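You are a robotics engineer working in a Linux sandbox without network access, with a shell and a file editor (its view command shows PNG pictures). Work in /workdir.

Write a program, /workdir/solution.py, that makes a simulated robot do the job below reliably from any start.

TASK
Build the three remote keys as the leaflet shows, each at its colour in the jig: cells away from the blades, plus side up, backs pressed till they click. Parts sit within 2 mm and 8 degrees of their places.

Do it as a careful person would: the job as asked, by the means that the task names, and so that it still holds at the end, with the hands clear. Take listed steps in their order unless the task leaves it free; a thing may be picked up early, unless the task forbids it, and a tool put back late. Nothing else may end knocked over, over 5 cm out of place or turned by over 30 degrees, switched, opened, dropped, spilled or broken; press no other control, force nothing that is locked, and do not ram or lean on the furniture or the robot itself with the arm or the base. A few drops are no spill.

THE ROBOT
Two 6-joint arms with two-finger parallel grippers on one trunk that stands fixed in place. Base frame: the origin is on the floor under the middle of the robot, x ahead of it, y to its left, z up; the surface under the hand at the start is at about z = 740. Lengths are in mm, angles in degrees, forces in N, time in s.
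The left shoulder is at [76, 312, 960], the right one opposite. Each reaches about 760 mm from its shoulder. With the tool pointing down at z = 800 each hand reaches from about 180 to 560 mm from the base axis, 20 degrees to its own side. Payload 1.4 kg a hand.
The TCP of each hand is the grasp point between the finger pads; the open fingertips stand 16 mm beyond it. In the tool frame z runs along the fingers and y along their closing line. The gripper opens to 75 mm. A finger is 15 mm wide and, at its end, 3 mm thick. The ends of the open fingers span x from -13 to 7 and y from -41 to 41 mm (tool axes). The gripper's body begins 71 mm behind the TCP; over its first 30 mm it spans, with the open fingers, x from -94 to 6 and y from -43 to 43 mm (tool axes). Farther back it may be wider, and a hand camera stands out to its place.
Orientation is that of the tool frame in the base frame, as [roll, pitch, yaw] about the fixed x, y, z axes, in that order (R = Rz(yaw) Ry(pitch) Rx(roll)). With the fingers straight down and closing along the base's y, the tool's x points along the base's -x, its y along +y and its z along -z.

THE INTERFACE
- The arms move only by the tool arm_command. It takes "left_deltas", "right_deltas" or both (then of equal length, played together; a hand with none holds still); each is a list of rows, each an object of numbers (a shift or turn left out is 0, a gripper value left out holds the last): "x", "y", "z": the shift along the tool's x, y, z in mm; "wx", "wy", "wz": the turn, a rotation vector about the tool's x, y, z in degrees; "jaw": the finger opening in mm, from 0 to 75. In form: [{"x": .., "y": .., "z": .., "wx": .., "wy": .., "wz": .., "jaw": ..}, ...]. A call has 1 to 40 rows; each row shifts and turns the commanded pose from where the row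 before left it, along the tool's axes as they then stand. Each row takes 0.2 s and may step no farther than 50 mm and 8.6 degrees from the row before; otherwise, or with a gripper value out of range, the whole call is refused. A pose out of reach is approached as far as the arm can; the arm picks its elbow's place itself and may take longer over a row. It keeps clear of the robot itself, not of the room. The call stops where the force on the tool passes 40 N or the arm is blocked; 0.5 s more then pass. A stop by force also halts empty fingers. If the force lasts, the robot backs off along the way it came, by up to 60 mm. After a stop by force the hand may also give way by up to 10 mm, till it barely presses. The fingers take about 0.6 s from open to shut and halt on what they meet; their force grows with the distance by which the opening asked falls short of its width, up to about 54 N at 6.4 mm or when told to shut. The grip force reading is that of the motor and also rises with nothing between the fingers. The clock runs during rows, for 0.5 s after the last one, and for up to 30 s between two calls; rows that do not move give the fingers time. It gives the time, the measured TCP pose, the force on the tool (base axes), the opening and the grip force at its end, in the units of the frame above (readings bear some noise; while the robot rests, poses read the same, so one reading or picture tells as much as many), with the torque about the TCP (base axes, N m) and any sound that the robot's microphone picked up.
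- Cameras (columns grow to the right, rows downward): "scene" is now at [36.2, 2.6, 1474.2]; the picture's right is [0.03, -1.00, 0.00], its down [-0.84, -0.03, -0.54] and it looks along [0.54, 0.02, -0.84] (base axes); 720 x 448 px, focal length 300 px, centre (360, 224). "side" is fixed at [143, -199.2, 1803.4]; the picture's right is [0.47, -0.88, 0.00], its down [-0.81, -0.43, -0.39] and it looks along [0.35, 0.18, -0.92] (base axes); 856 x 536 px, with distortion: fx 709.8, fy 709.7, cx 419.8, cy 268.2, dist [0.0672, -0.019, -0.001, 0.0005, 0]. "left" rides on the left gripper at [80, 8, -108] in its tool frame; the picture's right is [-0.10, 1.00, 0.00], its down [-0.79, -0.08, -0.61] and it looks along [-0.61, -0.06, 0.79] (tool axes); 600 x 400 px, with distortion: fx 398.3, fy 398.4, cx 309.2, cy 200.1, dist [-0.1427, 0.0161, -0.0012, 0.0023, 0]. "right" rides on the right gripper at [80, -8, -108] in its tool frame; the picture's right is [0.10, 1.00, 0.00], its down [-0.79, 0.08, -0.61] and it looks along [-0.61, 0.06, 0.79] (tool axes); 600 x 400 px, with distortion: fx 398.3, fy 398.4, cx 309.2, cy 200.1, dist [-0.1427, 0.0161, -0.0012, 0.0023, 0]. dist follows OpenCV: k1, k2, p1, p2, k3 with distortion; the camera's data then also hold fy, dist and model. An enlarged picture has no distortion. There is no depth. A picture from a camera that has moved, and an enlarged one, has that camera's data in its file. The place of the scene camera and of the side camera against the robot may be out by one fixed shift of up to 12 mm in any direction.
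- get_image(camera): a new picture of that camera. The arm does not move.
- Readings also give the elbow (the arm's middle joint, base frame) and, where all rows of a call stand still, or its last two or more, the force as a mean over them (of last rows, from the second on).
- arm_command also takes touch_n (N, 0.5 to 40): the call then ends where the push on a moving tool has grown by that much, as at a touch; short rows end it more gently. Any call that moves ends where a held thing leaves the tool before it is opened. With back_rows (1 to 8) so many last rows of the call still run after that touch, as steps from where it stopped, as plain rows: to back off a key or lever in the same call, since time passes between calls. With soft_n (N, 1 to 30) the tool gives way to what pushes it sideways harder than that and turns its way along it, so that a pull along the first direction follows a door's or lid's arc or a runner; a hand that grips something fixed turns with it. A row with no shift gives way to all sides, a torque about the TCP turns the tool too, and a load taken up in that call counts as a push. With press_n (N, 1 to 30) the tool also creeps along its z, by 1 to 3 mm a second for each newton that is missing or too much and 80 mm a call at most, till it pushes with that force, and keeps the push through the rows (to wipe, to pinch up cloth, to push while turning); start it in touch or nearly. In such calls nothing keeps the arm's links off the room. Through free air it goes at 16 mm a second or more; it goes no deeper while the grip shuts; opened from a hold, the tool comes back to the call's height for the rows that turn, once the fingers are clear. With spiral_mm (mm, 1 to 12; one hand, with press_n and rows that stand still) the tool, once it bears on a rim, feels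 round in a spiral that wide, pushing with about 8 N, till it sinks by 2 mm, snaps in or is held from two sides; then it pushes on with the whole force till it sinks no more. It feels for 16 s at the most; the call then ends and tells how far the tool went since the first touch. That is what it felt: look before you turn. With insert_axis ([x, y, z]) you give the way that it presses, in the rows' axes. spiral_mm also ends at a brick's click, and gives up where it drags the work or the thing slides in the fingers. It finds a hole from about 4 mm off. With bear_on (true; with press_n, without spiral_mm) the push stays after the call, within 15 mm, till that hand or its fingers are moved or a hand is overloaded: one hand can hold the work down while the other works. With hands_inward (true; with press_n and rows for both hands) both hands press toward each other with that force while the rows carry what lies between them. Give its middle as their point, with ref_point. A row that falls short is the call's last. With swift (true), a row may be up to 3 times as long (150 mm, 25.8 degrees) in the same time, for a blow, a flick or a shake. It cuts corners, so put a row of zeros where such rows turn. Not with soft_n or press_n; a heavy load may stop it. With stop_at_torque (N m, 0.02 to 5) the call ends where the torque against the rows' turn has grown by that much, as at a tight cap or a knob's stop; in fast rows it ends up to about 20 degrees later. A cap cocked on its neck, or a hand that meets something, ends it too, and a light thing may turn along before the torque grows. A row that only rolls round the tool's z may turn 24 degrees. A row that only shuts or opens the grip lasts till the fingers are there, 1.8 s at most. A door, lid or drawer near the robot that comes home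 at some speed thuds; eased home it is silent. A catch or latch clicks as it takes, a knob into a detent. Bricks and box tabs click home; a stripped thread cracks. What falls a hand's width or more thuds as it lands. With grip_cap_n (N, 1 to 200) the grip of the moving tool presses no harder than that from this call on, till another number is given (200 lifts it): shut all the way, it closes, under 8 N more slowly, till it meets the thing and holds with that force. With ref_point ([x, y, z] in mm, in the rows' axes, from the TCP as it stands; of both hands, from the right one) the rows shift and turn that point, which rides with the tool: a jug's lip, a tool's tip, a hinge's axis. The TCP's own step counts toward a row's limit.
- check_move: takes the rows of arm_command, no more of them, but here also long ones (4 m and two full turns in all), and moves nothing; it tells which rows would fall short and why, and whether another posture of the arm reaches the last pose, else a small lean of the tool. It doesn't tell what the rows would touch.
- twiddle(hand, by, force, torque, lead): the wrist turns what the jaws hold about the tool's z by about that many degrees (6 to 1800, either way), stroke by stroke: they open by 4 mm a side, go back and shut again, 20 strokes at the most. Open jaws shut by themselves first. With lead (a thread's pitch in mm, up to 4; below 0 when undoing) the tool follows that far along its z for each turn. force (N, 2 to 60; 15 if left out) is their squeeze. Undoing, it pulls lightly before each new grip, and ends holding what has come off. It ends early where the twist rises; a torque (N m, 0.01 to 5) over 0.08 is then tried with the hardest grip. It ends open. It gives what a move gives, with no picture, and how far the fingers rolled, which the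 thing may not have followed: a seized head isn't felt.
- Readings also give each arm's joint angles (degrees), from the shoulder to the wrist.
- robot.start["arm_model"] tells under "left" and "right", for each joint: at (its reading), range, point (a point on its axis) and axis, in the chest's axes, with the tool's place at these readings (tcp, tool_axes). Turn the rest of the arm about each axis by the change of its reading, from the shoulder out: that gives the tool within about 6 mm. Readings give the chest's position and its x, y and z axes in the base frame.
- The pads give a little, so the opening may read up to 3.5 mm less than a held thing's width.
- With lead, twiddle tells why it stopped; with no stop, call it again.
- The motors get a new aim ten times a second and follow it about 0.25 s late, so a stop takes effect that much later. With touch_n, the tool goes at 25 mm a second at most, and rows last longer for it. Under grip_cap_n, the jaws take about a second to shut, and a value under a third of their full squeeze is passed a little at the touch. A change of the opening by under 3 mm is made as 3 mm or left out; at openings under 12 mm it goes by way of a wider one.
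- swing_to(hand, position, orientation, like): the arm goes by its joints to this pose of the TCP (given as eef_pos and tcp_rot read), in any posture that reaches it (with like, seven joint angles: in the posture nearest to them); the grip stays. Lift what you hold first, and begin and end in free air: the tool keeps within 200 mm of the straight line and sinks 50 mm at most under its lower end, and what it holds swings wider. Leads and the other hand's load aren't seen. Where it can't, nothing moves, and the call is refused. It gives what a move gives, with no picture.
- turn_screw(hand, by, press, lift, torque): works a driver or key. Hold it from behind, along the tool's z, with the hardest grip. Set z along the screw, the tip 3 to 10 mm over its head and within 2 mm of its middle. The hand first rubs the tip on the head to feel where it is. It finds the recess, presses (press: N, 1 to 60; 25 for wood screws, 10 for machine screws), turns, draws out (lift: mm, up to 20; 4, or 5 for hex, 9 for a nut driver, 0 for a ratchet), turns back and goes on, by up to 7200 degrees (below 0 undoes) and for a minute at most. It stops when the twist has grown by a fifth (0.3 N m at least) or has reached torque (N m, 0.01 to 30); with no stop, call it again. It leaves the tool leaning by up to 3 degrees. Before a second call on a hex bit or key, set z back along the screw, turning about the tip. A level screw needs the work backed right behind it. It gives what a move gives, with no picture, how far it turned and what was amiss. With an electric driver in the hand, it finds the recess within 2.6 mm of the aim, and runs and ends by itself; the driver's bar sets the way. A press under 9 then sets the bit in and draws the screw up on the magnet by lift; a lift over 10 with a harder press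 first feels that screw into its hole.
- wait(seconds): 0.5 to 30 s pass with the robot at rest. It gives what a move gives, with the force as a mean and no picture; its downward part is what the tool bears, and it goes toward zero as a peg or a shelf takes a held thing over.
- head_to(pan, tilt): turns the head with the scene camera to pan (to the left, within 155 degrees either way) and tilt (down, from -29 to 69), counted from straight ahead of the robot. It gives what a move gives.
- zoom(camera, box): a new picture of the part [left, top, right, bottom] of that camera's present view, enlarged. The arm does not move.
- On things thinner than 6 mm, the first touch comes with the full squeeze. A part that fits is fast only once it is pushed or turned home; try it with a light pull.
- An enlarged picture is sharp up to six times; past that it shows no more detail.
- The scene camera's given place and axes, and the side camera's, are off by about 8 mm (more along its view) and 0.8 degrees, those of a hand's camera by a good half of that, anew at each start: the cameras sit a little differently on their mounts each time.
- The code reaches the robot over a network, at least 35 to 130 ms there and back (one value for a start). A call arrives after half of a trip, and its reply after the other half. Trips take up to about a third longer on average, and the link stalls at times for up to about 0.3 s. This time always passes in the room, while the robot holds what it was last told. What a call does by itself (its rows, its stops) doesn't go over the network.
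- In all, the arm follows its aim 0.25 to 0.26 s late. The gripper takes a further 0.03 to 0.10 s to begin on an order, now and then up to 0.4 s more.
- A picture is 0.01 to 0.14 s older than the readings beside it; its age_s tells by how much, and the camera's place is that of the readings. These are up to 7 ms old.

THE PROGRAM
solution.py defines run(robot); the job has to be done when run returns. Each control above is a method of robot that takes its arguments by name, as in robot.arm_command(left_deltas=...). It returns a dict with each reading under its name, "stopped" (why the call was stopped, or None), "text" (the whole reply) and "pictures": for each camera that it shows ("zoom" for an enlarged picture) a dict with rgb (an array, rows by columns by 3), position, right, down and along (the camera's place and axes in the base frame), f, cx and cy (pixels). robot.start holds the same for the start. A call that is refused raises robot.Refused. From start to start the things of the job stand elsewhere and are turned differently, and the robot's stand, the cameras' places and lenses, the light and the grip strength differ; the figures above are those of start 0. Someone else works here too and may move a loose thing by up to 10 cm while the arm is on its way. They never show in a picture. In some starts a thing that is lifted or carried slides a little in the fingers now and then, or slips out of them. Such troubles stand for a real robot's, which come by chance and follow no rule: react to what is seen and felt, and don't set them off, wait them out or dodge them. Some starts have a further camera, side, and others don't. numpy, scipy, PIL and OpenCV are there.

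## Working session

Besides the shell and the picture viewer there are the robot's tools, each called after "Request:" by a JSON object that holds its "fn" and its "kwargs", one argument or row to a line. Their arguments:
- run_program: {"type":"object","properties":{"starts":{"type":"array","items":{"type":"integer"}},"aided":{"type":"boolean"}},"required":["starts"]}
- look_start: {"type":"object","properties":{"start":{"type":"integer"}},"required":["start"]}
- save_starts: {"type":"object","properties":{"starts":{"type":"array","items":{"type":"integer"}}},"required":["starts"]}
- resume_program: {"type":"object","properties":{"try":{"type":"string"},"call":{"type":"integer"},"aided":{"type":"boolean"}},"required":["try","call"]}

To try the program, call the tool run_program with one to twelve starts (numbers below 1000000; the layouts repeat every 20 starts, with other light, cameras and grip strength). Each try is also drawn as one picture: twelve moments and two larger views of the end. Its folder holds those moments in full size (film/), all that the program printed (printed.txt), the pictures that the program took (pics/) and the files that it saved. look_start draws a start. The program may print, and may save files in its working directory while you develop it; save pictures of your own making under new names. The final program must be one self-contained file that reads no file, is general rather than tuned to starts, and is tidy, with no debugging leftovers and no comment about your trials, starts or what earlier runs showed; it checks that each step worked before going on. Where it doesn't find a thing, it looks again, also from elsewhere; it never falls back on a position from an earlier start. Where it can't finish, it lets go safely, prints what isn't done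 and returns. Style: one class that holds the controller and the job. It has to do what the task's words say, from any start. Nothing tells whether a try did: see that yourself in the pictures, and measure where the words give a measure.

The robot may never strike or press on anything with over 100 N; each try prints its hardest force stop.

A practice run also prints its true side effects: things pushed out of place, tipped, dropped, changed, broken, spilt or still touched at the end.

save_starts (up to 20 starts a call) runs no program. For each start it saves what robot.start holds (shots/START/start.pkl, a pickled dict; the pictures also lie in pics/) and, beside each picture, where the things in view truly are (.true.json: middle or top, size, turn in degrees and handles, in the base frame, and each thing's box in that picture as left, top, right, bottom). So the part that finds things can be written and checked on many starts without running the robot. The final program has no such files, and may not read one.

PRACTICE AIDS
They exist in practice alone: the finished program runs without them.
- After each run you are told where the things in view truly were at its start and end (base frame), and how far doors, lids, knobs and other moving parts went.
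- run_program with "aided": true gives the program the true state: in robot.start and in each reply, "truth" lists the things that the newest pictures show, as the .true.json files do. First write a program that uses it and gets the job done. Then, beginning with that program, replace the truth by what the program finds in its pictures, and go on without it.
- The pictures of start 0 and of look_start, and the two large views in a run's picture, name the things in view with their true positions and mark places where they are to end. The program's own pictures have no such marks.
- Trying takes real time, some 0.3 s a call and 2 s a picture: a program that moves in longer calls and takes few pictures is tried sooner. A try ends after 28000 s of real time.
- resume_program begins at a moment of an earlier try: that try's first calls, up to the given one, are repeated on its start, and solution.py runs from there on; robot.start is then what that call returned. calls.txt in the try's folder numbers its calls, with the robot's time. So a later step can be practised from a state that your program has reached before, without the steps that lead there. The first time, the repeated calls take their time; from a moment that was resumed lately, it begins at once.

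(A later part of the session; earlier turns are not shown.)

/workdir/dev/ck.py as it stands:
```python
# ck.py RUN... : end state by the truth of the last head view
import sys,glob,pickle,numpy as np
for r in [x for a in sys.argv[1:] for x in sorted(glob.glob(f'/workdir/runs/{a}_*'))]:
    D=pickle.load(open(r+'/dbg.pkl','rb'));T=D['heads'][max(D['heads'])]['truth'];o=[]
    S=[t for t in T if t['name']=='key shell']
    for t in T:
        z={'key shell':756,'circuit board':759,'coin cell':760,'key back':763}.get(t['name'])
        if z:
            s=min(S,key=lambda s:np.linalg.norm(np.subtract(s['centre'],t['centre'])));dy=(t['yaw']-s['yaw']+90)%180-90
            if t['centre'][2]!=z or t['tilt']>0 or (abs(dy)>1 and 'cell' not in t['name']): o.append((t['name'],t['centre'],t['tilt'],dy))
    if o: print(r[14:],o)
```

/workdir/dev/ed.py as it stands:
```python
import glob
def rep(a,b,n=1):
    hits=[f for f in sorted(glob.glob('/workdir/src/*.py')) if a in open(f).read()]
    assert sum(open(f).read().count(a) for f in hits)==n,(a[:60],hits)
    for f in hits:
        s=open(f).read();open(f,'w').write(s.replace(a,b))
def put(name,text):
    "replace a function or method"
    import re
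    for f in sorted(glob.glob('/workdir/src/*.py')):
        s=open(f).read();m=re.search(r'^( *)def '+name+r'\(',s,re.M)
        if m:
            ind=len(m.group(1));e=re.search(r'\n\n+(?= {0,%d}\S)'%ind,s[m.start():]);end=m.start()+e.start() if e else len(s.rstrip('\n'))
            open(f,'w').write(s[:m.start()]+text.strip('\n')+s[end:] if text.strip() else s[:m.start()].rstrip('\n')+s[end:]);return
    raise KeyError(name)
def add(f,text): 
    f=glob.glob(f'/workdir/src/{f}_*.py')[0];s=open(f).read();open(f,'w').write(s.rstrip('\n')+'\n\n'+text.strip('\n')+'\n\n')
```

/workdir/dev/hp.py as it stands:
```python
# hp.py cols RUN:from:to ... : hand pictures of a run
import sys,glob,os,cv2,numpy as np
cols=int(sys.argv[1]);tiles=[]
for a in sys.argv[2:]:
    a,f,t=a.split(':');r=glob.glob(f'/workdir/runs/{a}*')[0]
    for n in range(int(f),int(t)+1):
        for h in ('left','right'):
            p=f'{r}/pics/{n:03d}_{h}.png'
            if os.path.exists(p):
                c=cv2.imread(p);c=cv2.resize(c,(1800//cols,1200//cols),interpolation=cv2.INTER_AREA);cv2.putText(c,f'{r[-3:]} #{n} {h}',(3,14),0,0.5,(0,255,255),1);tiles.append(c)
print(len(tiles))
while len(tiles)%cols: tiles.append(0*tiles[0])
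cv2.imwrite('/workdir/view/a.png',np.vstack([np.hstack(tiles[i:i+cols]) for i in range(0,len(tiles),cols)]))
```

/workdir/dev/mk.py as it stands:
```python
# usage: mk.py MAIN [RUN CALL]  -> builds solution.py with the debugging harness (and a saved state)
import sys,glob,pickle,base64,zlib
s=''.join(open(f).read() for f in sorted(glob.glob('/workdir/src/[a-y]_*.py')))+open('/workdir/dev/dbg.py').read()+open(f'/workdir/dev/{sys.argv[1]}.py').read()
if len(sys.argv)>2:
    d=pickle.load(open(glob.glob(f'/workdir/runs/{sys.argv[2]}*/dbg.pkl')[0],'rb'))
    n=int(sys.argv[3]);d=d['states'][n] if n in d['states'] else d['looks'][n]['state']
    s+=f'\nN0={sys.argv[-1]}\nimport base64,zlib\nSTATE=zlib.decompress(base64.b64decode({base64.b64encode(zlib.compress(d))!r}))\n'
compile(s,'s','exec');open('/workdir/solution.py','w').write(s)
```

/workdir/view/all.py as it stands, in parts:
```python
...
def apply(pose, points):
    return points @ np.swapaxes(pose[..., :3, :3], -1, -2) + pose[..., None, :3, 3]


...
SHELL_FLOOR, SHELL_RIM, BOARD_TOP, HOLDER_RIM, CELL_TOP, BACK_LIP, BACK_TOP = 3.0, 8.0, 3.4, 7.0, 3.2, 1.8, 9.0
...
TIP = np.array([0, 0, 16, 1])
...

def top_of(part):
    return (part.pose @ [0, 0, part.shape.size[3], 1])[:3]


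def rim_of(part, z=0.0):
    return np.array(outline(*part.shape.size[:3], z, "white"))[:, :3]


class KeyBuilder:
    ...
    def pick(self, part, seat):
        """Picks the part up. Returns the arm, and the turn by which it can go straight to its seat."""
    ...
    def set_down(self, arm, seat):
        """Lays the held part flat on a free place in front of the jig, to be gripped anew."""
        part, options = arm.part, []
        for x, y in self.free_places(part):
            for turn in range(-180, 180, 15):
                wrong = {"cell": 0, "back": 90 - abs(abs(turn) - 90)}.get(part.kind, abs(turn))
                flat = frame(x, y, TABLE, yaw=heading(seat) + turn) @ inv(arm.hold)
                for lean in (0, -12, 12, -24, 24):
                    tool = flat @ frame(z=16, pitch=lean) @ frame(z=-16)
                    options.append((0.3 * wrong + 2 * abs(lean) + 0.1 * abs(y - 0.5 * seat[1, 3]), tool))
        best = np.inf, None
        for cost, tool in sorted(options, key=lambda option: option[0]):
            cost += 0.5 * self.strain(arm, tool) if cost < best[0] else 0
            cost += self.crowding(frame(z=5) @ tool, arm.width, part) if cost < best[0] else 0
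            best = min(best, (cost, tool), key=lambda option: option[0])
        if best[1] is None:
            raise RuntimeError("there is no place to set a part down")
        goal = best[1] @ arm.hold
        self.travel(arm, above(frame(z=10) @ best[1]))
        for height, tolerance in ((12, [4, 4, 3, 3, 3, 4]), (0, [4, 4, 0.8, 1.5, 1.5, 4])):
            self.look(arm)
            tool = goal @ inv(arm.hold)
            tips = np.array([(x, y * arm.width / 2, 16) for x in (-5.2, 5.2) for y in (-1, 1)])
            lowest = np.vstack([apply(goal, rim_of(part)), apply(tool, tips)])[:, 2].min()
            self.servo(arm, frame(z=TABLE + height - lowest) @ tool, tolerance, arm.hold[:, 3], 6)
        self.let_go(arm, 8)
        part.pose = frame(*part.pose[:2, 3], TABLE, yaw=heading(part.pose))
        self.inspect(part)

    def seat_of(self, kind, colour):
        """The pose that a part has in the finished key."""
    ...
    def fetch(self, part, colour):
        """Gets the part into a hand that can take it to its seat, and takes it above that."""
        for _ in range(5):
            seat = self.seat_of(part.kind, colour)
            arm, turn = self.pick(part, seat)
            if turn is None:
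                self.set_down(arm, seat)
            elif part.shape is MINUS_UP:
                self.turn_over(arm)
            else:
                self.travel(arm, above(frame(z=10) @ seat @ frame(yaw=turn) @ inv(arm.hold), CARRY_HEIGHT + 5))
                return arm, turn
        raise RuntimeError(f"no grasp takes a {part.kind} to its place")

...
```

View /workdir/view/a.png

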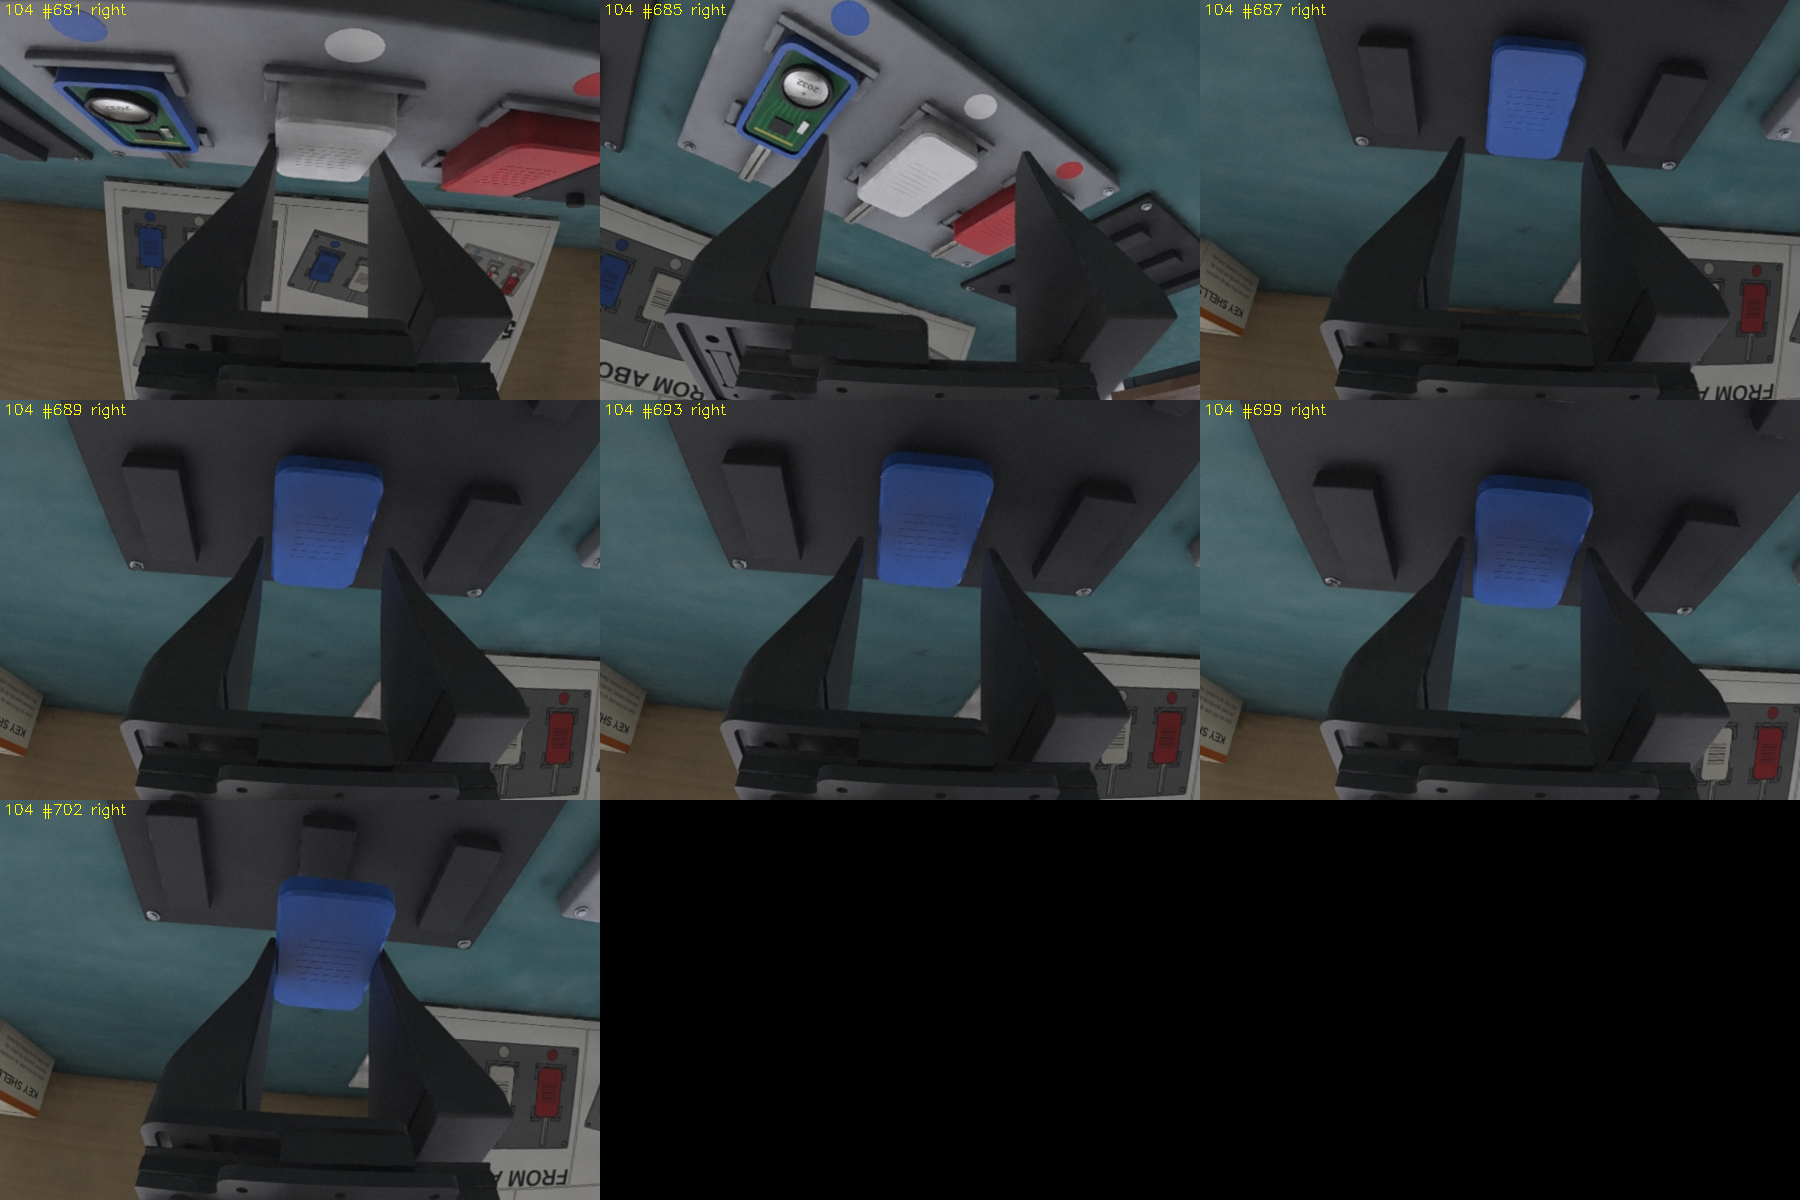

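```bash
cd /workdir/dev; python3 - <<'EOF'
from ed import *
rep('''def top_of(part):
''','''def fingertips(tool, opening):
    """The corners of the fingers' ends."""
    return apply(tool, np.array([(x, y * opening / 2, TIP[2]) for x in (-5.2, 5.2) for y in (-1, 1)]))


def top_of(part):
''')
rep('''            tips = np.array([(x, y * arm.width / 2, 16) for x in (-5.2, 5.2) for y in (-1, 1)])
            lowest = np.vstack([apply(goal, rim_of(part)), apply(tool, tips)])[:, 2].min()
''','''            lowest = np.vstack([apply(goal, rim_of(part)), fingertips(tool, arm.width)])[:, 2].min()
''')
rep('''        """Gets the part into a hand that can take it to its seat, and takes it above that."""
        for _ in range(5):
            seat = self.seat_of(part.kind, colour)
            arm, turn = self.pick(part, seat)
            if turn is None:
''','''        """Gets the part into a hand that can take it to its seat, and takes it above that.

        Fingers that reach below a back's edge would catch the shell, so such a back is gripped anew.
        """
        for tries in range(5):
            seat = self.seat_of(part.kind, colour)
            arm, turn = self.pick(part, seat)
            overhang = BACK_LIP - fingertips(inv(arm.hold), arm.width)[:, 2].min()
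            if turn is None or (part.kind == "back" and overhang > 0.4 + 0.4 * tries):
''')
EOF
cd ..; python3 dev/hp.py 4 042_start103:148:179 042_start103:440:466
```

```text
11
```

View /workdir/view/a.png

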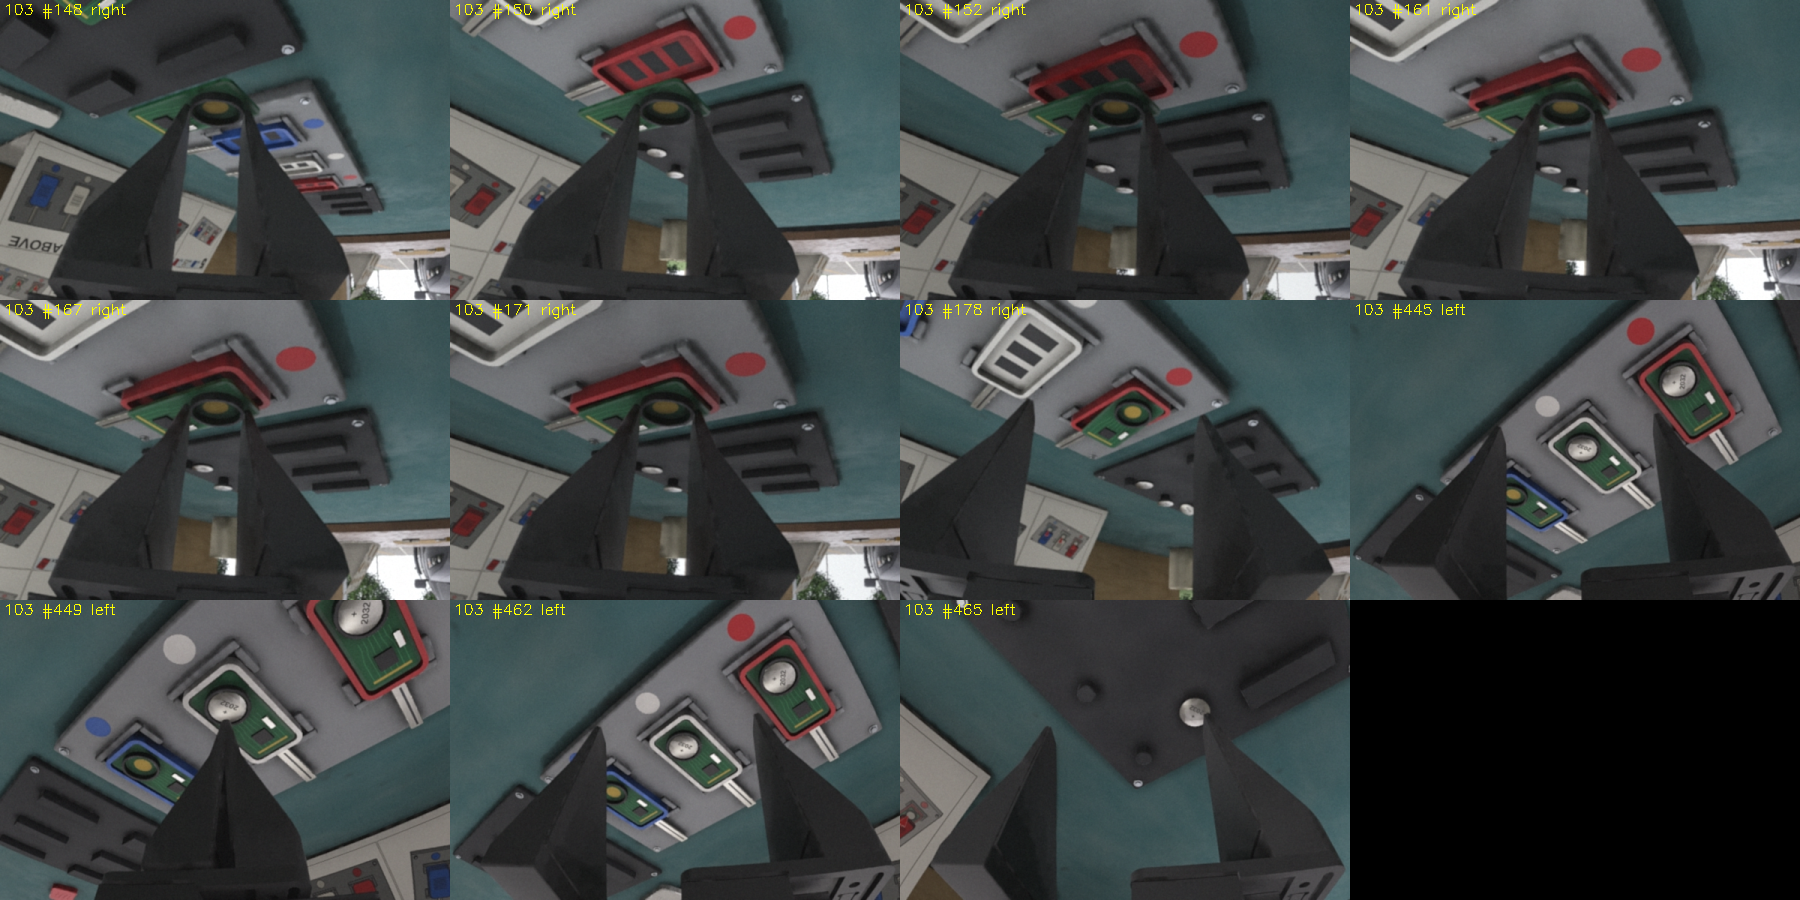

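```bash
cd /workdir; python3 dev/mk.py m1
```

```text
(no output)
```

Request:
{"fn": "run_program", "kwargs": {
  "starts": [110,112,113,115,116,117,118,119,121,124,127,132],
  "aided": true
}}

```text
start 110: the program ran to its end; ended at 728 s after 726 calls; force stops 0; side effects: none; picture: runs/044_start110/film.png
truly, at the start (base frame, mm): key shell middle [541.0, 91.0, 759.0], turned -90.0 degrees; circuit board middle [495.0, -332.0, 759.0], turned -94.0 degrees; coin cell middle [639.0, 149.0, 757.0], turned -94.0 degrees; key shell middle [523.0, 33.0, 759.0], turned -96.0 degrees; circuit board middle [491.0, -396.0, 759.0], turned -94.0 degrees; coin cell middle [634.0, 103.0, 748.0], turned -85.0 degrees; key shell middle [549.0, 155.0, 759.0], turned -88.0 degrees; circuit board middle [493.0, -455.0, 759.0], turned -90.0 degrees; coin cell middle [633.0, 42.0, 748.0], turned -99.0 degrees; key back middle [708.0, -447.0, 744.0], turned 17.0 degrees; key back middle [600.0, -216.0, 756.0], turned 7.0 degrees; key back middle [581.0, -402.0, 754.0], turned -94.0 degrees
truly, at the end (base frame, mm): key shell middle [551.0, -80.0, 756.0], turned -94.0 degrees; circuit board middle [521.0, -229.0, 759.0], turned -94.0 degrees; coin cell middle [518.0, -77.0, 760.0], turned -125.0 degrees; key shell middle [546.0, -155.0, 756.0], turned -94.0 degrees; circuit board middle [526.0, -154.0, 759.0], turned -93.0 degrees; coin cell middle [511.0, -153.0, 760.0], turned -58.0 degrees; key shell middle [541.0, -230.0, 756.0], turned -94.0 degrees; circuit board middle [532.0, -78.0, 759.0], turned -94.0 degrees; coin cell middle [506.0, -228.0, 760.0], turned -130.0 degrees; key back middle [531.0, -79.0, 763.0], turned 86.0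 degrees; key back middle [526.0, -154.0, 763.0], turned 86.0 degrees; key back middle [521.0, -228.0, 763.0], turned -94.0 degrees

start 112: the program ran to its end; ended at 631 s after 636 calls; force stops 0; side effects: none; picture: runs/044_start112/film.png
truly, at the start (base frame, mm): key shell middle [501.0, 129.0, 759.0], turned -87.0 degrees; circuit board middle [481.0, -302.0, 759.0], turned -91.0 degrees; coin cell middle [592.0, 184.0, 754.0], turned -85.0 degrees; key shell middle [507.0, 65.0, 759.0], turned -88.0 degrees; circuit board middle [484.0, -371.0, 759.0], turned -98.0 degrees; coin cell middle [582.0, 129.0, 748.0], turned -86.0 degrees; key shell middle [512.0, 193.0, 759.0], turned -98.0 degrees; circuit board middle [483.0, -424.0, 759.0], turned -91.0 degrees; coin cell middle [598.0, 53.0, 757.0], turned -91.0 degrees; key back middle [688.0, -320.0, 744.0], turned 166.0 degrees; key back middle [578.0, -193.0, 756.0], turned -50.0 degrees; key back middle [570.0, -367.0, 754.0], turned -91.0 degrees
truly, at the end (base frame, mm): key shell middle [525.0, -47.0, 756.0], turned -91.0 degrees; circuit board middle [503.0, -195.0, 759.0], turned -91.0 degrees; coin cell middle [488.0, -195.0, 760.0], turned 73.0 degrees; key shell middle [524.0, -122.0, 756.0], turned -91.0 degrees; circuit board middle [504.0, -121.0, 759.0], turned -91.0 degrees; coin cell middle [491.0, -46.0, 760.0], turned -99.0 degrees; key shell middle [523.0, -196.0, 756.0], turned -91.0 degrees; circuit board middle [506.0, -46.0, 759.0], turned -91.0 degrees; coin cell middle [488.0, -121.0, 760.0], turned -108.0 degrees; key back middle [505.0, -47.0, 763.0], turned -90.0 degrees; key back middle [504.0, -122.0, 763.0], turned -91.0 degrees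; key back middle [503.0, -196.0, 763.0], turned -91.0 degrees

start 113: the program ran to its end; ended at 715 s after 746 calls; force stops 0; side effects: none; picture: runs/044_start113/film.png
truly, at the start (base frame, mm): key shell middle [484.0, 160.0, 759.0], turned -85.0 degrees; circuit board middle [475.0, -264.0, 759.0], turned -89.0 degrees; coin cell middle [570.0, 204.0, 748.0], turned -81.0 degrees; key shell middle [486.0, 98.0, 759.0], turned -89.0 degrees; circuit board middle [476.0, -328.0, 759.0], turned -89.0 degrees; coin cell middle [581.0, 163.0, 757.0], turned -89.0 degrees; key shell middle [477.0, 228.0, 759.0], turned -87.0 degrees; circuit board middle [476.0, -392.0, 759.0], turned -89.0 degrees; coin cell middle [574.0, 115.0, 748.0], turned -87.0 degrees; key back middle [655.0, -307.0, 744.0], turned 139.0 degrees; key back middle [580.0, -182.0, 754.0], turned 86.0 degrees; key back middle [566.0, -327.0, 754.0], turned -89.0 degrees
truly, at the end (base frame, mm): key shell middle [511.0, -9.0, 756.0], turned -89.0 degrees; circuit board middle [494.0, -159.0, 759.0], turned -89.0 degrees; coin cell middle [476.0, -8.0, 760.0], turned -136.0 degrees; key shell middle [512.0, -84.0, 756.0], turned -89.0 degrees; circuit board middle [493.0, -83.0, 759.0], turned -89.0 degrees; coin cell middle [478.0, -83.0, 760.0], turned -128.0 degrees; key shell middle [513.0, -159.0, 756.0], turned -89.0 degrees; circuit board middle [491.0, -8.0, 759.0], turned -89.0 degrees; coin cell middle [480.0, -159.0, 760.0], turned -89.0 degrees; key back middle [491.0, -9.0, 763.0], turned 91.0 degrees; key back middle [492.0, -84.0, 763.0], turned 90.0 degrees; key back middle [493.0, -159.0, 763.0], turned -89.0 degrees

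start 115: the program ran to its end; ended at 708 s after 672 calls; force stops 0; side effects: none; picture: runs/044_start115/film.png
truly, at the start (base frame, mm): key shell middle [453.0, 273.0, 759.0], turned -88.0 degrees; circuit board middle [447.0, -151.0, 759.0], turned -89.0 degrees; coin cell middle [554.0, 324.0, 748.0], turned -87.0 degrees; key shell middle [470.0, 206.0, 759.0], turned -95.0 degrees; circuit board middle [448.0, -215.0, 759.0], turned -89.0 degrees; coin cell middle [536.0, 264.0, 748.0], turned -96.0 degrees; key shell middle [470.0, 337.0, 759.0], turned -83.0 degrees; circuit board middle [449.0, -279.0, 759.0], turned -89.0 degrees; coin cell middle [553.0, 213.0, 757.0], turned -89.0 degrees; key back middle [493.0, -367.0, 744.0], turned -97.0 degrees; key back middle [537.0, -150.0, 754.0], turned -89.0 degrees; key back middle [538.0, -214.0, 754.0], turned -89.0 degrees
truly, at the end (base frame, mm): key shell middle [483.0, 106.0, 756.0], turned -89.0 degrees; circuit board middle [463.0, 105.0, 759.0], turned -89.0 degrees; coin cell middle [448.0, 29.0, 760.0], turned -110.0 degrees; key shell middle [484.0, 30.0, 756.0], turned -89.0 degrees; circuit board middle [466.0, -46.0, 759.0], turned -89.0 degrees; coin cell middle [448.0, 105.0, 760.0], turned -180.0 degrees; key shell middle [485.0, -45.0, 756.0], turned -89.0 degrees; circuit board middle [463.0, 29.0, 759.0], turned -89.0 degrees; coin cell middle [451.0, -47.0, 760.0], turned 63.0 degrees; key back middle [463.0, 106.0, 763.0], turned -89.0 degrees; key back middle [464.0, 30.0, 763.0], turned -89.0 degrees; key back middle [465.0, -45.0, 763.0], turned -89.0 degrees
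fit_part: a pose is out of reach

start 116: the program ran to its end; ended at 684 s after 713 calls; force stops 0; side effects: none; picture: runs/044_start116/film.png
truly, at the start (base frame, mm): key shell middle [478.0, 223.0, 759.0], turned -99.0 degrees; circuit board middle [459.0, -204.0, 759.0], turned -91.0 degrees; coin cell middle [561.0, 285.0, 752.0], turned -88.0 degrees; key shell middle [478.0, 158.0, 759.0], turned -91.0 degrees; circuit board middle [459.0, -268.0, 759.0], turned -91.0 degrees; coin cell middle [564.0, 234.0, 748.0], turned -86.0 degrees; key shell middle [479.0, 286.0, 759.0], turned -91.0 degrees; circuit board middle [458.0, -332.0, 759.0], turned -91.0 degrees; coin cell middle [559.0, 170.0, 748.0], turned -95.0 degrees; key back middle [676.0, -300.0, 744.0], turned -114.0 degrees; key back middle [628.0, -32.0, 744.0], turned 164.0 degrees; key back middle [549.0, -269.0, 754.0], turned -91.0 degrees
truly, at the end (base frame, mm): key shell middle [501.0, 51.0, 756.0], turned -91.0 degrees; circuit board middle [481.0, 50.0, 759.0], turned -90.0 degrees; coin cell middle [465.0, -100.0, 760.0], turned 70.0 degrees; key shell middle [501.0, -24.0, 756.0], turned -91.0 degrees; circuit board middle [480.0, -99.0, 759.0], turned -90.0 degrees; coin cell middle [466.0, 50.0, 760.0], turned -129.0 degrees; key shell middle [500.0, -99.0, 756.0], turned -91.0 degrees; circuit board middle [480.0, -23.0, 759.0], turned -90.0 degrees; coin cell middle [466.0, -23.0, 760.0], turned -121.0 degrees; key back middle [481.0, 51.0, 763.0], turned -90.0 degrees; key back middle [481.0, -24.0, 763.0], turned 90.0 degrees; key back middle [480.0, -99.0, 763.0], turned -91.0 degrees

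start 117: the program ran to its end; ended at 663 s after 614 calls; force stops 0; side effects: none; picture: runs/044_start117/film.png
truly, at the start (base frame, mm): key shell middle [500.0, 231.0, 759.0], turned -93.0 degrees; circuit board middle [493.0, -196.0, 759.0], turned -87.0 degrees; coin cell middle [580.0, 299.0, 757.0], turned -87.0 degrees; key shell middle [495.0, 168.0, 759.0], turned -89.0 degrees; circuit board middle [498.0, -258.0, 759.0], turned -86.0 degrees; coin cell middle [583.0, 235.0, 757.0], turned -87.0 degrees; key shell middle [488.0, 294.0, 759.0], turned -88.0 degrees; circuit board middle [500.0, -323.0, 759.0], turned -87.0 degrees; coin cell middle [586.0, 196.0, 748.0], turned -93.0 degrees; key back middle [591.0, -425.0, 744.0], turned -143.0 degrees; key back middle [583.0, -191.0, 754.0], turned -87.0 degrees; key back middle [586.0, -258.0, 754.0], turned -87.0 degrees
truly, at the end (base frame, mm): key shell middle [520.0, 61.0, 756.0], turned -87.0 degrees; circuit board middle [500.0, 61.0, 759.0], turned -87.0 degrees; coin cell middle [485.0, 60.0, 760.0], turned -119.0 degrees; key shell middle [524.0, -13.0, 756.0], turned -87.0 degrees; circuit board middle [508.0, -89.0, 759.0], turned -86.0 degrees; coin cell middle [490.0, -14.0, 760.0], turned -115.0 degrees; key shell middle [527.0, -88.0, 756.0], turned -87.0 degrees; circuit board middle [504.0, -14.0, 759.0], turned -87.0 degrees; coin cell middle [492.0, -90.0, 762.0], turned -90.0 degrees; key back middle [500.0, 60.0, 763.0], turned -87.0 degrees; key back middle [504.0, -14.0, 763.0], turned -87.0 degrees; key back middle [507.0, -89.0, 763.0], turned -87.0 degrees
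fit_part: the board of the red key doesn't go home

start 118: the program ran to its end; ended at 613 s after 599 calls; force stops 0; side effects: none; picture: runs/044_start118/film.png
truly, at the start (base frame, mm): key shell middle [483.0, 246.0, 759.0], turned -83.0 degrees; circuit board middle [468.0, -188.0, 759.0], turned -88.0 degrees; coin cell middle [572.0, 295.0, 753.0], turned -80.0 degrees; key shell middle [472.0, 182.0, 759.0], turned -95.0 degrees; circuit board middle [460.0, -246.0, 759.0], turned -90.0 degrees; coin cell middle [573.0, 243.0, 757.0], turned -90.0 degrees; key shell middle [477.0, 308.0, 759.0], turned -90.0 degrees; circuit board middle [463.0, -306.0, 759.0], turned -87.0 degrees; coin cell middle [575.0, 197.0, 748.0], turned -91.0 degrees; key back middle [559.0, -419.0, 744.0], turned 103.0 degrees; key back middle [550.0, -183.0, 754.0], turned -90.0 degrees; key back middle [675.0, -300.0, 744.0], turned -162.0 degrees
truly, at the end (base frame, mm): key shell middle [501.0, 73.0, 756.0], turned -90.0 degrees; circuit board middle [481.0, 73.0, 759.0], turned -90.0 degrees; coin cell middle [466.0, -76.0, 760.0], turned -30.0 degrees; key shell middle [500.0, -2.0, 756.0], turned -90.0 degrees; circuit board middle [481.0, -76.0, 759.0], turned -90.0 degrees; coin cell middle [466.0, 73.0, 760.0], turned -150.0 degrees; key shell middle [500.0, -77.0, 756.0], turned -90.0 degrees; circuit board middle [480.0, -2.0, 759.0], turned -90.0 degrees; coin cell middle [465.0, -2.0, 760.0], turned -124.0 degrees; key back middle [481.0, 73.0, 763.0], turned 90.0 degrees; key back middle [480.0, -2.0, 763.0], turned -90.0 degrees; key back middle [480.0, -77.0, 763.0], turned -91.0 degrees
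fit_part: a cell is not where it was

start 119: the program ran to its end; ended at 718 s after 713 calls; force stops 0; side effects: none; picture: runs/044_start119/film.png
truly, at the start (base frame, mm): key shell middle [457.0, 256.0, 759.0], turned -84.0 degrees; circuit board middle [487.0, -169.0, 759.0], turned -84.0 degrees; coin cell middle [545.0, 330.0, 757.0], turned -84.0 degrees; key shell middle [452.0, 194.0, 759.0], turned -82.0 degrees; circuit board middle [500.0, -229.0, 759.0], turned -85.0 degrees; coin cell middle [545.0, 263.0, 755.0], turned -69.0 degrees; key shell middle [457.0, 321.0, 759.0], turned -89.0 degrees; circuit board middle [512.0, -291.0, 759.0], turned -84.0 degrees; coin cell middle [540.0, 214.0, 748.0], turned -76.0 degrees; key back middle [686.0, -222.0, 744.0], turned -16.0 degrees; key back middle [619.0, -132.0, 747.0], turned -142.0 degrees; key back middle [584.0, -223.0, 754.0], turned -84.0 degrees
truly, at the end (base frame, mm): key shell middle [499.0, 89.0, 756.0], turned -84.0 degrees; circuit board middle [480.0, 87.0, 759.0], turned -83.0 degrees; coin cell middle [465.0, 85.0, 760.0], turned -148.0 degrees; key shell middle [507.0, 15.0, 756.0], turned -84.0 degrees; circuit board middle [496.0, -62.0, 759.0], turned -83.0 degrees; coin cell middle [481.0, -63.0, 760.0], turned -158.0 degrees; key shell middle [515.0, -60.0, 756.0], turned -84.0 degrees; circuit board middle [487.0, 13.0, 759.0], turned -84.0 degrees; coin cell middle [472.0, 11.0, 760.0], turned -103.0 degrees; key back middle [741.0, -256.0, 744.0], turned -15.0 degrees; key back middle [487.0, 13.0, 763.0], turned -84.0 degrees; key back middle [495.0, -62.0, 763.0], turned -84.0 degrees
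fit_part: a pose is out of reach
fit_part: a pose is out of reach
fit_part: a pose is out of reach
fit_part: a pose is out of reach
fit_part: a back is nowhere to be seen
fit_part: a pose is out of reach
fit_part: a pose is out of reach
fit_part: a pose is out of reach
not done: the back of the red key

start 121: the program ran to its end; ended at 756 s after 756 calls; force stops 0; side effects: none; picture: runs/044_start121/film.png
truly, at the start (base frame, mm): key shell middle [489.0, 237.0, 759.0], turned -87.0 degrees; circuit board middle [478.0, -195.0, 759.0], turned -90.0 degrees; coin cell middle [572.0, 281.0, 748.0], turned -83.0 degrees; key shell middle [493.0, 167.0, 759.0], turned -90.0 degrees; circuit board middle [478.0, -259.0, 759.0], turned -90.0 degrees; coin cell middle [575.0, 240.0, 748.0], turned -93.0 degrees; key shell middle [489.0, 297.0, 759.0], turned -89.0 degrees; circuit board middle [481.0, -319.0, 759.0], turned -92.0 degrees; coin cell middle [591.0, 178.0, 753.0], turned -85.0 degrees; key back middle [568.0, -407.0, 744.0], turned -6.0 degrees; key back middle [568.0, -195.0, 754.0], turned -90.0 degrees; key back middle [668.0, -314.0, 744.0], turned -23.0 degrees
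truly, at the end (base frame, mm): key shell middle [517.0, 62.0, 756.0], turned -90.0 degrees; circuit board middle [497.0, 61.0, 759.0], turned -90.0 degrees; coin cell middle [481.0, 61.0, 760.0], turned -98.0 degrees; key shell middle [517.0, -14.0, 756.0], turned -90.0 degrees; circuit board middle [498.0, -90.0, 759.0], turned -90.0 degrees; coin cell middle [483.0, -14.0, 760.0], turned -107.0 degrees; key shell middle [518.0, -89.0, 756.0], turned -90.0 degrees; circuit board middle [498.0, -14.0, 759.0], turned -90.0 degrees; coin cell middle [483.0, -91.0, 760.0], turned 170.0 degrees; key back middle [497.0, 62.0, 763.0], turned 90.0 degrees; key back middle [497.0, -14.0, 763.0], turned -90.0 degrees; key back middle [498.0, -89.0, 763.0], turned 91.0 degrees
fit_part: a shell is not where it was
fit_part: a pose is out of reach

start 124: the program ran to its end; ended at 706 s after 696 calls; force stops 0; side effects: none; picture: runs/044_start124/film.png
truly, at the start (base frame, mm): key shell middle [458.0, 299.0, 759.0], turned -84.0 degrees; circuit board middle [486.0, -126.0, 759.0], turned -84.0 degrees; coin cell middle [549.0, 364.0, 754.0], turned -89.0 degrees; key shell middle [470.0, 233.0, 759.0], turned -75.0 degrees; circuit board middle [489.0, -188.0, 759.0], turned -82.0 degrees; coin cell middle [551.0, 306.0, 757.0], turned -79.0 degrees; key shell middle [456.0, 370.0, 759.0], turned -85.0 degrees; circuit board middle [499.0, -253.0, 759.0], turned -84.0 degrees; coin cell middle [560.0, 245.0, 757.0], turned -84.0 degrees; key back middle [704.0, -185.0, 744.0], turned 49.0 degrees; key back middle [623.0, -65.0, 748.0], turned -64.0 degrees; key back middle [582.0, -180.0, 754.0], turned -84.0 degrees
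truly, at the end (base frame, mm): key shell middle [499.0, 133.0, 756.0], turned -84.0 degrees; circuit board middle [488.0, 56.0, 759.0], turned -83.0 degrees; coin cell middle [479.0, -21.0, 760.0], turned -79.0 degrees; key shell middle [507.0, 58.0, 756.0], turned -84.0 degrees; circuit board middle [494.0, -18.0, 759.0], turned -84.0 degrees; coin cell middle [465.0, 129.0, 760.0], turned 160.0 degrees; key shell middle [515.0, -17.0, 756.0], turned -84.0 degrees; circuit board middle [480.0, 131.0, 759.0], turned -84.0 degrees; coin cell middle [473.0, 53.0, 760.0], turned -111.0 degrees; key back middle [480.0, 131.0, 763.0], turned 97.0 degrees; key back middle [487.0, 56.0, 763.0], turned -84.0 degrees; key back middle [495.0, -19.0, 763.0], turned -84.0 degrees

start 127: the program ran to its end; ended at 673 s after 712 calls; force stops 0; side effects: none; picture: runs/044_start127/film.png
truly, at the start (base frame, mm): key shell middle [462.0, 122.0, 759.0], turned -93.0 degrees; circuit board middle [428.0, -303.0, 759.0], turned -93.0 degrees; coin cell middle [551.0, 170.0, 748.0], turned -94.0 degrees; key shell middle [453.0, 60.0, 759.0], turned -95.0 degrees; circuit board middle [437.0, -370.0, 759.0], turned -93.0 degrees; coin cell middle [547.0, 96.0, 748.0], turned -90.0 degrees; key shell middle [472.0, 185.0, 759.0], turned -93.0 degrees; circuit board middle [421.0, -431.0, 759.0], turned -93.0 degrees; coin cell middle [545.0, 56.0, 748.0], turned -97.0 degrees; key back middle [549.0, -521.0, 744.0], turned -163.0 degrees; key back middle [581.0, -323.0, 748.0], turned 23.0 degrees; key back middle [577.0, -430.0, 748.0], turned -34.0 degrees
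truly, at the end (base frame, mm): key shell middle [483.0, -50.0, 756.0], turned -93.0 degrees; circuit board middle [458.0, -124.0, 759.0], turned -92.0 degrees; coin cell middle [447.0, -49.0, 760.0], turned -113.0 degrees; key shell middle [478.0, -125.0, 756.0], turned -93.0 degrees; circuit board middle [454.0, -198.0, 759.0], turned -94.0 degrees; coin cell middle [439.0, -198.0, 760.0], turned -104.0 degrees; key shell middle [474.0, -200.0, 756.0], turned -93.0 degrees; circuit board middle [462.0, -50.0, 759.0], turned -93.0 degrees; coin cell middle [443.0, -124.0, 760.0], turned -113.0 degrees; key back middle [463.0, -49.0, 763.0], turned -93.0 degrees; key back middle [458.0, -124.0, 763.0], turned 86.0 degrees; key back middle [454.0, -199.0, 763.0], turned 86.0 degrees
fit_part: stopped in row 16 (left hand): the held thing left the tool; the commanded pose is now the measured one

start 132: the program ran to its end; ended at 697 s after 710 calls; force stops 0; side effects: none; picture: runs/044_start132/film.png
truly, at the start (base frame, mm): key shell middle [501.0, 129.0, 759.0], turned -87.0 degrees; circuit board middle [481.0, -302.0, 759.0], turned -91.0 degrees; coin cell middle [592.0, 184.0, 754.0], turned -85.0 degrees; key shell middle [507.0, 65.0, 759.0], turned -88.0 degrees; circuit board middle [484.0, -371.0, 759.0], turned -98.0 degrees; coin cell middle [582.0, 129.0, 748.0], turned -86.0 degrees; key shell middle [512.0, 193.0, 759.0], turned -98.0 degrees; circuit board middle [483.0, -424.0, 759.0], turned -91.0 degrees; coin cell middle [598.0, 53.0, 757.0], turned -91.0 degrees; key back middle [688.0, -320.0, 744.0], turned 166.0 degrees; key back middle [578.0, -193.0, 756.0], turned -50.0 degrees; key back middle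 [570.0, -367.0, 754.0], turned -91.0 degrees
truly, at the end (base frame, mm): key shell middle [525.0, -47.0, 756.0], turned -91.0 degrees; circuit board middle [504.0, -123.0, 759.0], turned -91.0 degrees; coin cell middle [488.0, -196.0, 760.0], turned 73.0 degrees; key shell middle [524.0, -122.0, 756.0], turned -91.0 degrees; circuit board middle [503.0, -196.0, 759.0], turned -91.0 degrees; coin cell middle [490.0, -45.0, 760.0], turned -108.0 degrees; key shell middle [523.0, -197.0, 756.0], turned -91.0 degrees; circuit board middle [505.0, -46.0, 759.0], turned -91.0 degrees; coin cell middle [490.0, -123.0, 760.0], turned -114.0 degrees; key back middle [505.0, -47.0, 763.0], turned -91.0 degrees; key back middle [504.0, -122.0, 763.0], turned -91.0 degrees; key back middle [503.0, -197.0, 763.0], turned -91.0 degrees
fit_part: the fingers have missed a board
```

```bash
cd /workdir; python3 dev/ck.py 044; dev/sm 044 | cut -c1-700 | grep -E "start(115|117|119|121|132|118)"; grep -n "FIT_PART back red" runs/044_start119/log.txt | head -2
```

```text
044_start113 [('coin cell', [478.0, -83.0, 760.0], 1, -39.0)]
044_start117 [('coin cell', [490.0, -14.0, 760.0], 1, -28.0), ('circuit board', [504.0, -14.0, 759.0], 1, 0.0), ('coin cell', [492.0, -90.0, 762.0], 2, -3.0)]
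044_start119 [('key back', [741.0, -256.0, 744.0], 0, 69.0), ('key back', [619.0, -132.0, 747.0], 12, -58.0), ('key back', [584.0, -223.0, 754.0], 0, 0.0)]
044_start121 [('key back', [498.0, -89.0, 763.0], 1, 1.0)]
== 044_start115 |17 shR |55 shW |87 shB |129 boR |163 boW |197 boB |246 ceR N |317 ceW N |374 ceB !393 a pose is out of reach |404 ceB SD N |502 baR SD P11 |573 baW T606:2.9[-1.5 -2.5 1.7] P11 |616 baB T652:2.9[-3.2 -3.0 1.2] P11 END 662
== 044_start117 |17 shR |48 shW |85 shB SD |146 boR T176:2.9[-1.8 -4.0 2.8] (181 sl8.0 xy1.5,1.0 0.24/0.91) !181 the board of the red key doesn't go home |191 boR |223 boW |252 boB |292 ceR N (332 sl4.5 xy-0.9,0.5 0.97/0.97) |333 ceW N |381 ceB (451 sl11.2 xy1.0,-0.9 0.67/1.0) N |476 baR T510:2.9[-0.9 -3.3 2.0] P11 |520 baW T556:2.9[-2.1 -3.1 1.9] P11 |566 baB T593:2.9[-1.8 -2.9 1.0] P14 END 604
== 044_start118 |17 shR |51 shW |82 shB |127 boR |155 boW T182:2.5[-2.5 -2.6 2.0] |187 boB |226 ceR (260 sl5.4 xy0.1,0.3 0.82/0.94) N (281 sl3.6 xy0.8,-0.2 0.92/0.98) |282 ceW (332 sl3.5 xy0.3,0.1 0.84/0.99) N |348 ceB SD !385 a cell is not where it was |395 ceB N |454 baR T486:2.5[-1.7 -1.4 2.1] P11 |496 baW T531:2.9[-1.6 -2.3 0.9] P11 (541 sl4.6 xy-0.3,-0.5 0.92/0.85) |541 baB T579:2.9[-2.5 -1.8 1.0] P11 END 589
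== 044_start119 |17 shR |56 shW |84 shB SD |157 boR (189 sl0.6 xy0.5,-0.6 0.7/0.7) |189 boW |221 boB |261 ceR N (309 sl3.9 xy0.1,0.7 0.9/0.96) |310 ceW (360 sl1.7 xy2.0,-1.6 0.99/1.0) N |375 ceB SD (435 sl1.8 xy1.5,0.6 0.86/0.99) N |458 baR DRAG !464 a pose is out of reach |474 baR DRAG !476 a pose is out of reach |486 baR DRAG !488 a pose is out of reach |498 baR DRAG !500 a pose is out of reach |510 baR SEARCH !539 a back is nowhere to be seen |549 baR DRAG !551 a pose is out of reach |561 baR DRAG !563 a pose is out of reach |573 baR DRAG !575 a pose is out of reach |585 baW P11 (651 sl8.8 xy-0.1,-0.2 0.86/0.83) |651 baB P11 END 712
== 044_start121 |17 shR |64 shW |93 shB SD !118 a shell is not where it was |128 shB |173 boR |205 boW |239 boB T266:2.9[-2.3 -1.8 2.5] |281 ceR N |349 ceW (431 sl10.6 xy0.2,0.2 0.58/1.0) N |446 ceB SD N |547 baR !567 a pose is out of reach SD |586 baR P11 |640 baW P11 (689 sl4.3 xy-0.3,-0.5 0.93/0.84) |689 baB T735:2.5[-1.6 -1.4 1.2] P14 (746 sl10.2 xy0.3,-0.4 0.78/0.75) END 746
== 044_start132 |17 shR |52 shW |80 shB SD SD |177 boR |204 boW !253 the fingers have missed a board |264 boW T295:2.9[-2.2 -1.6 2.9] |300 boB |342 ceR (414 sl1.2 xy1.4,-0.4 0.99/1.0) N |428 ceW (469 sl3.4 xy0.2,-0.0 0.89/0.98) N |483 ceB SD (544 sl2.4 xy1.7,0.6 0.89/1.0) N (556 sl4.0 xy-1.1,0.1 0.98/0.99) |567 baR T606:2.5[-2.0 -1.9 1.0] P11 |616 baW P11 (661 sl9.3 xy-0.3,-0.6 0.93/0.92) |661 baB T689:2.5[-1.4 -1.6 1.2] P14 (700 sl9.9 xy-0.5,-0.6 0.92/0.89) END 700
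320:458  FIT_PART back red
354:474  FIT_PART back red
```

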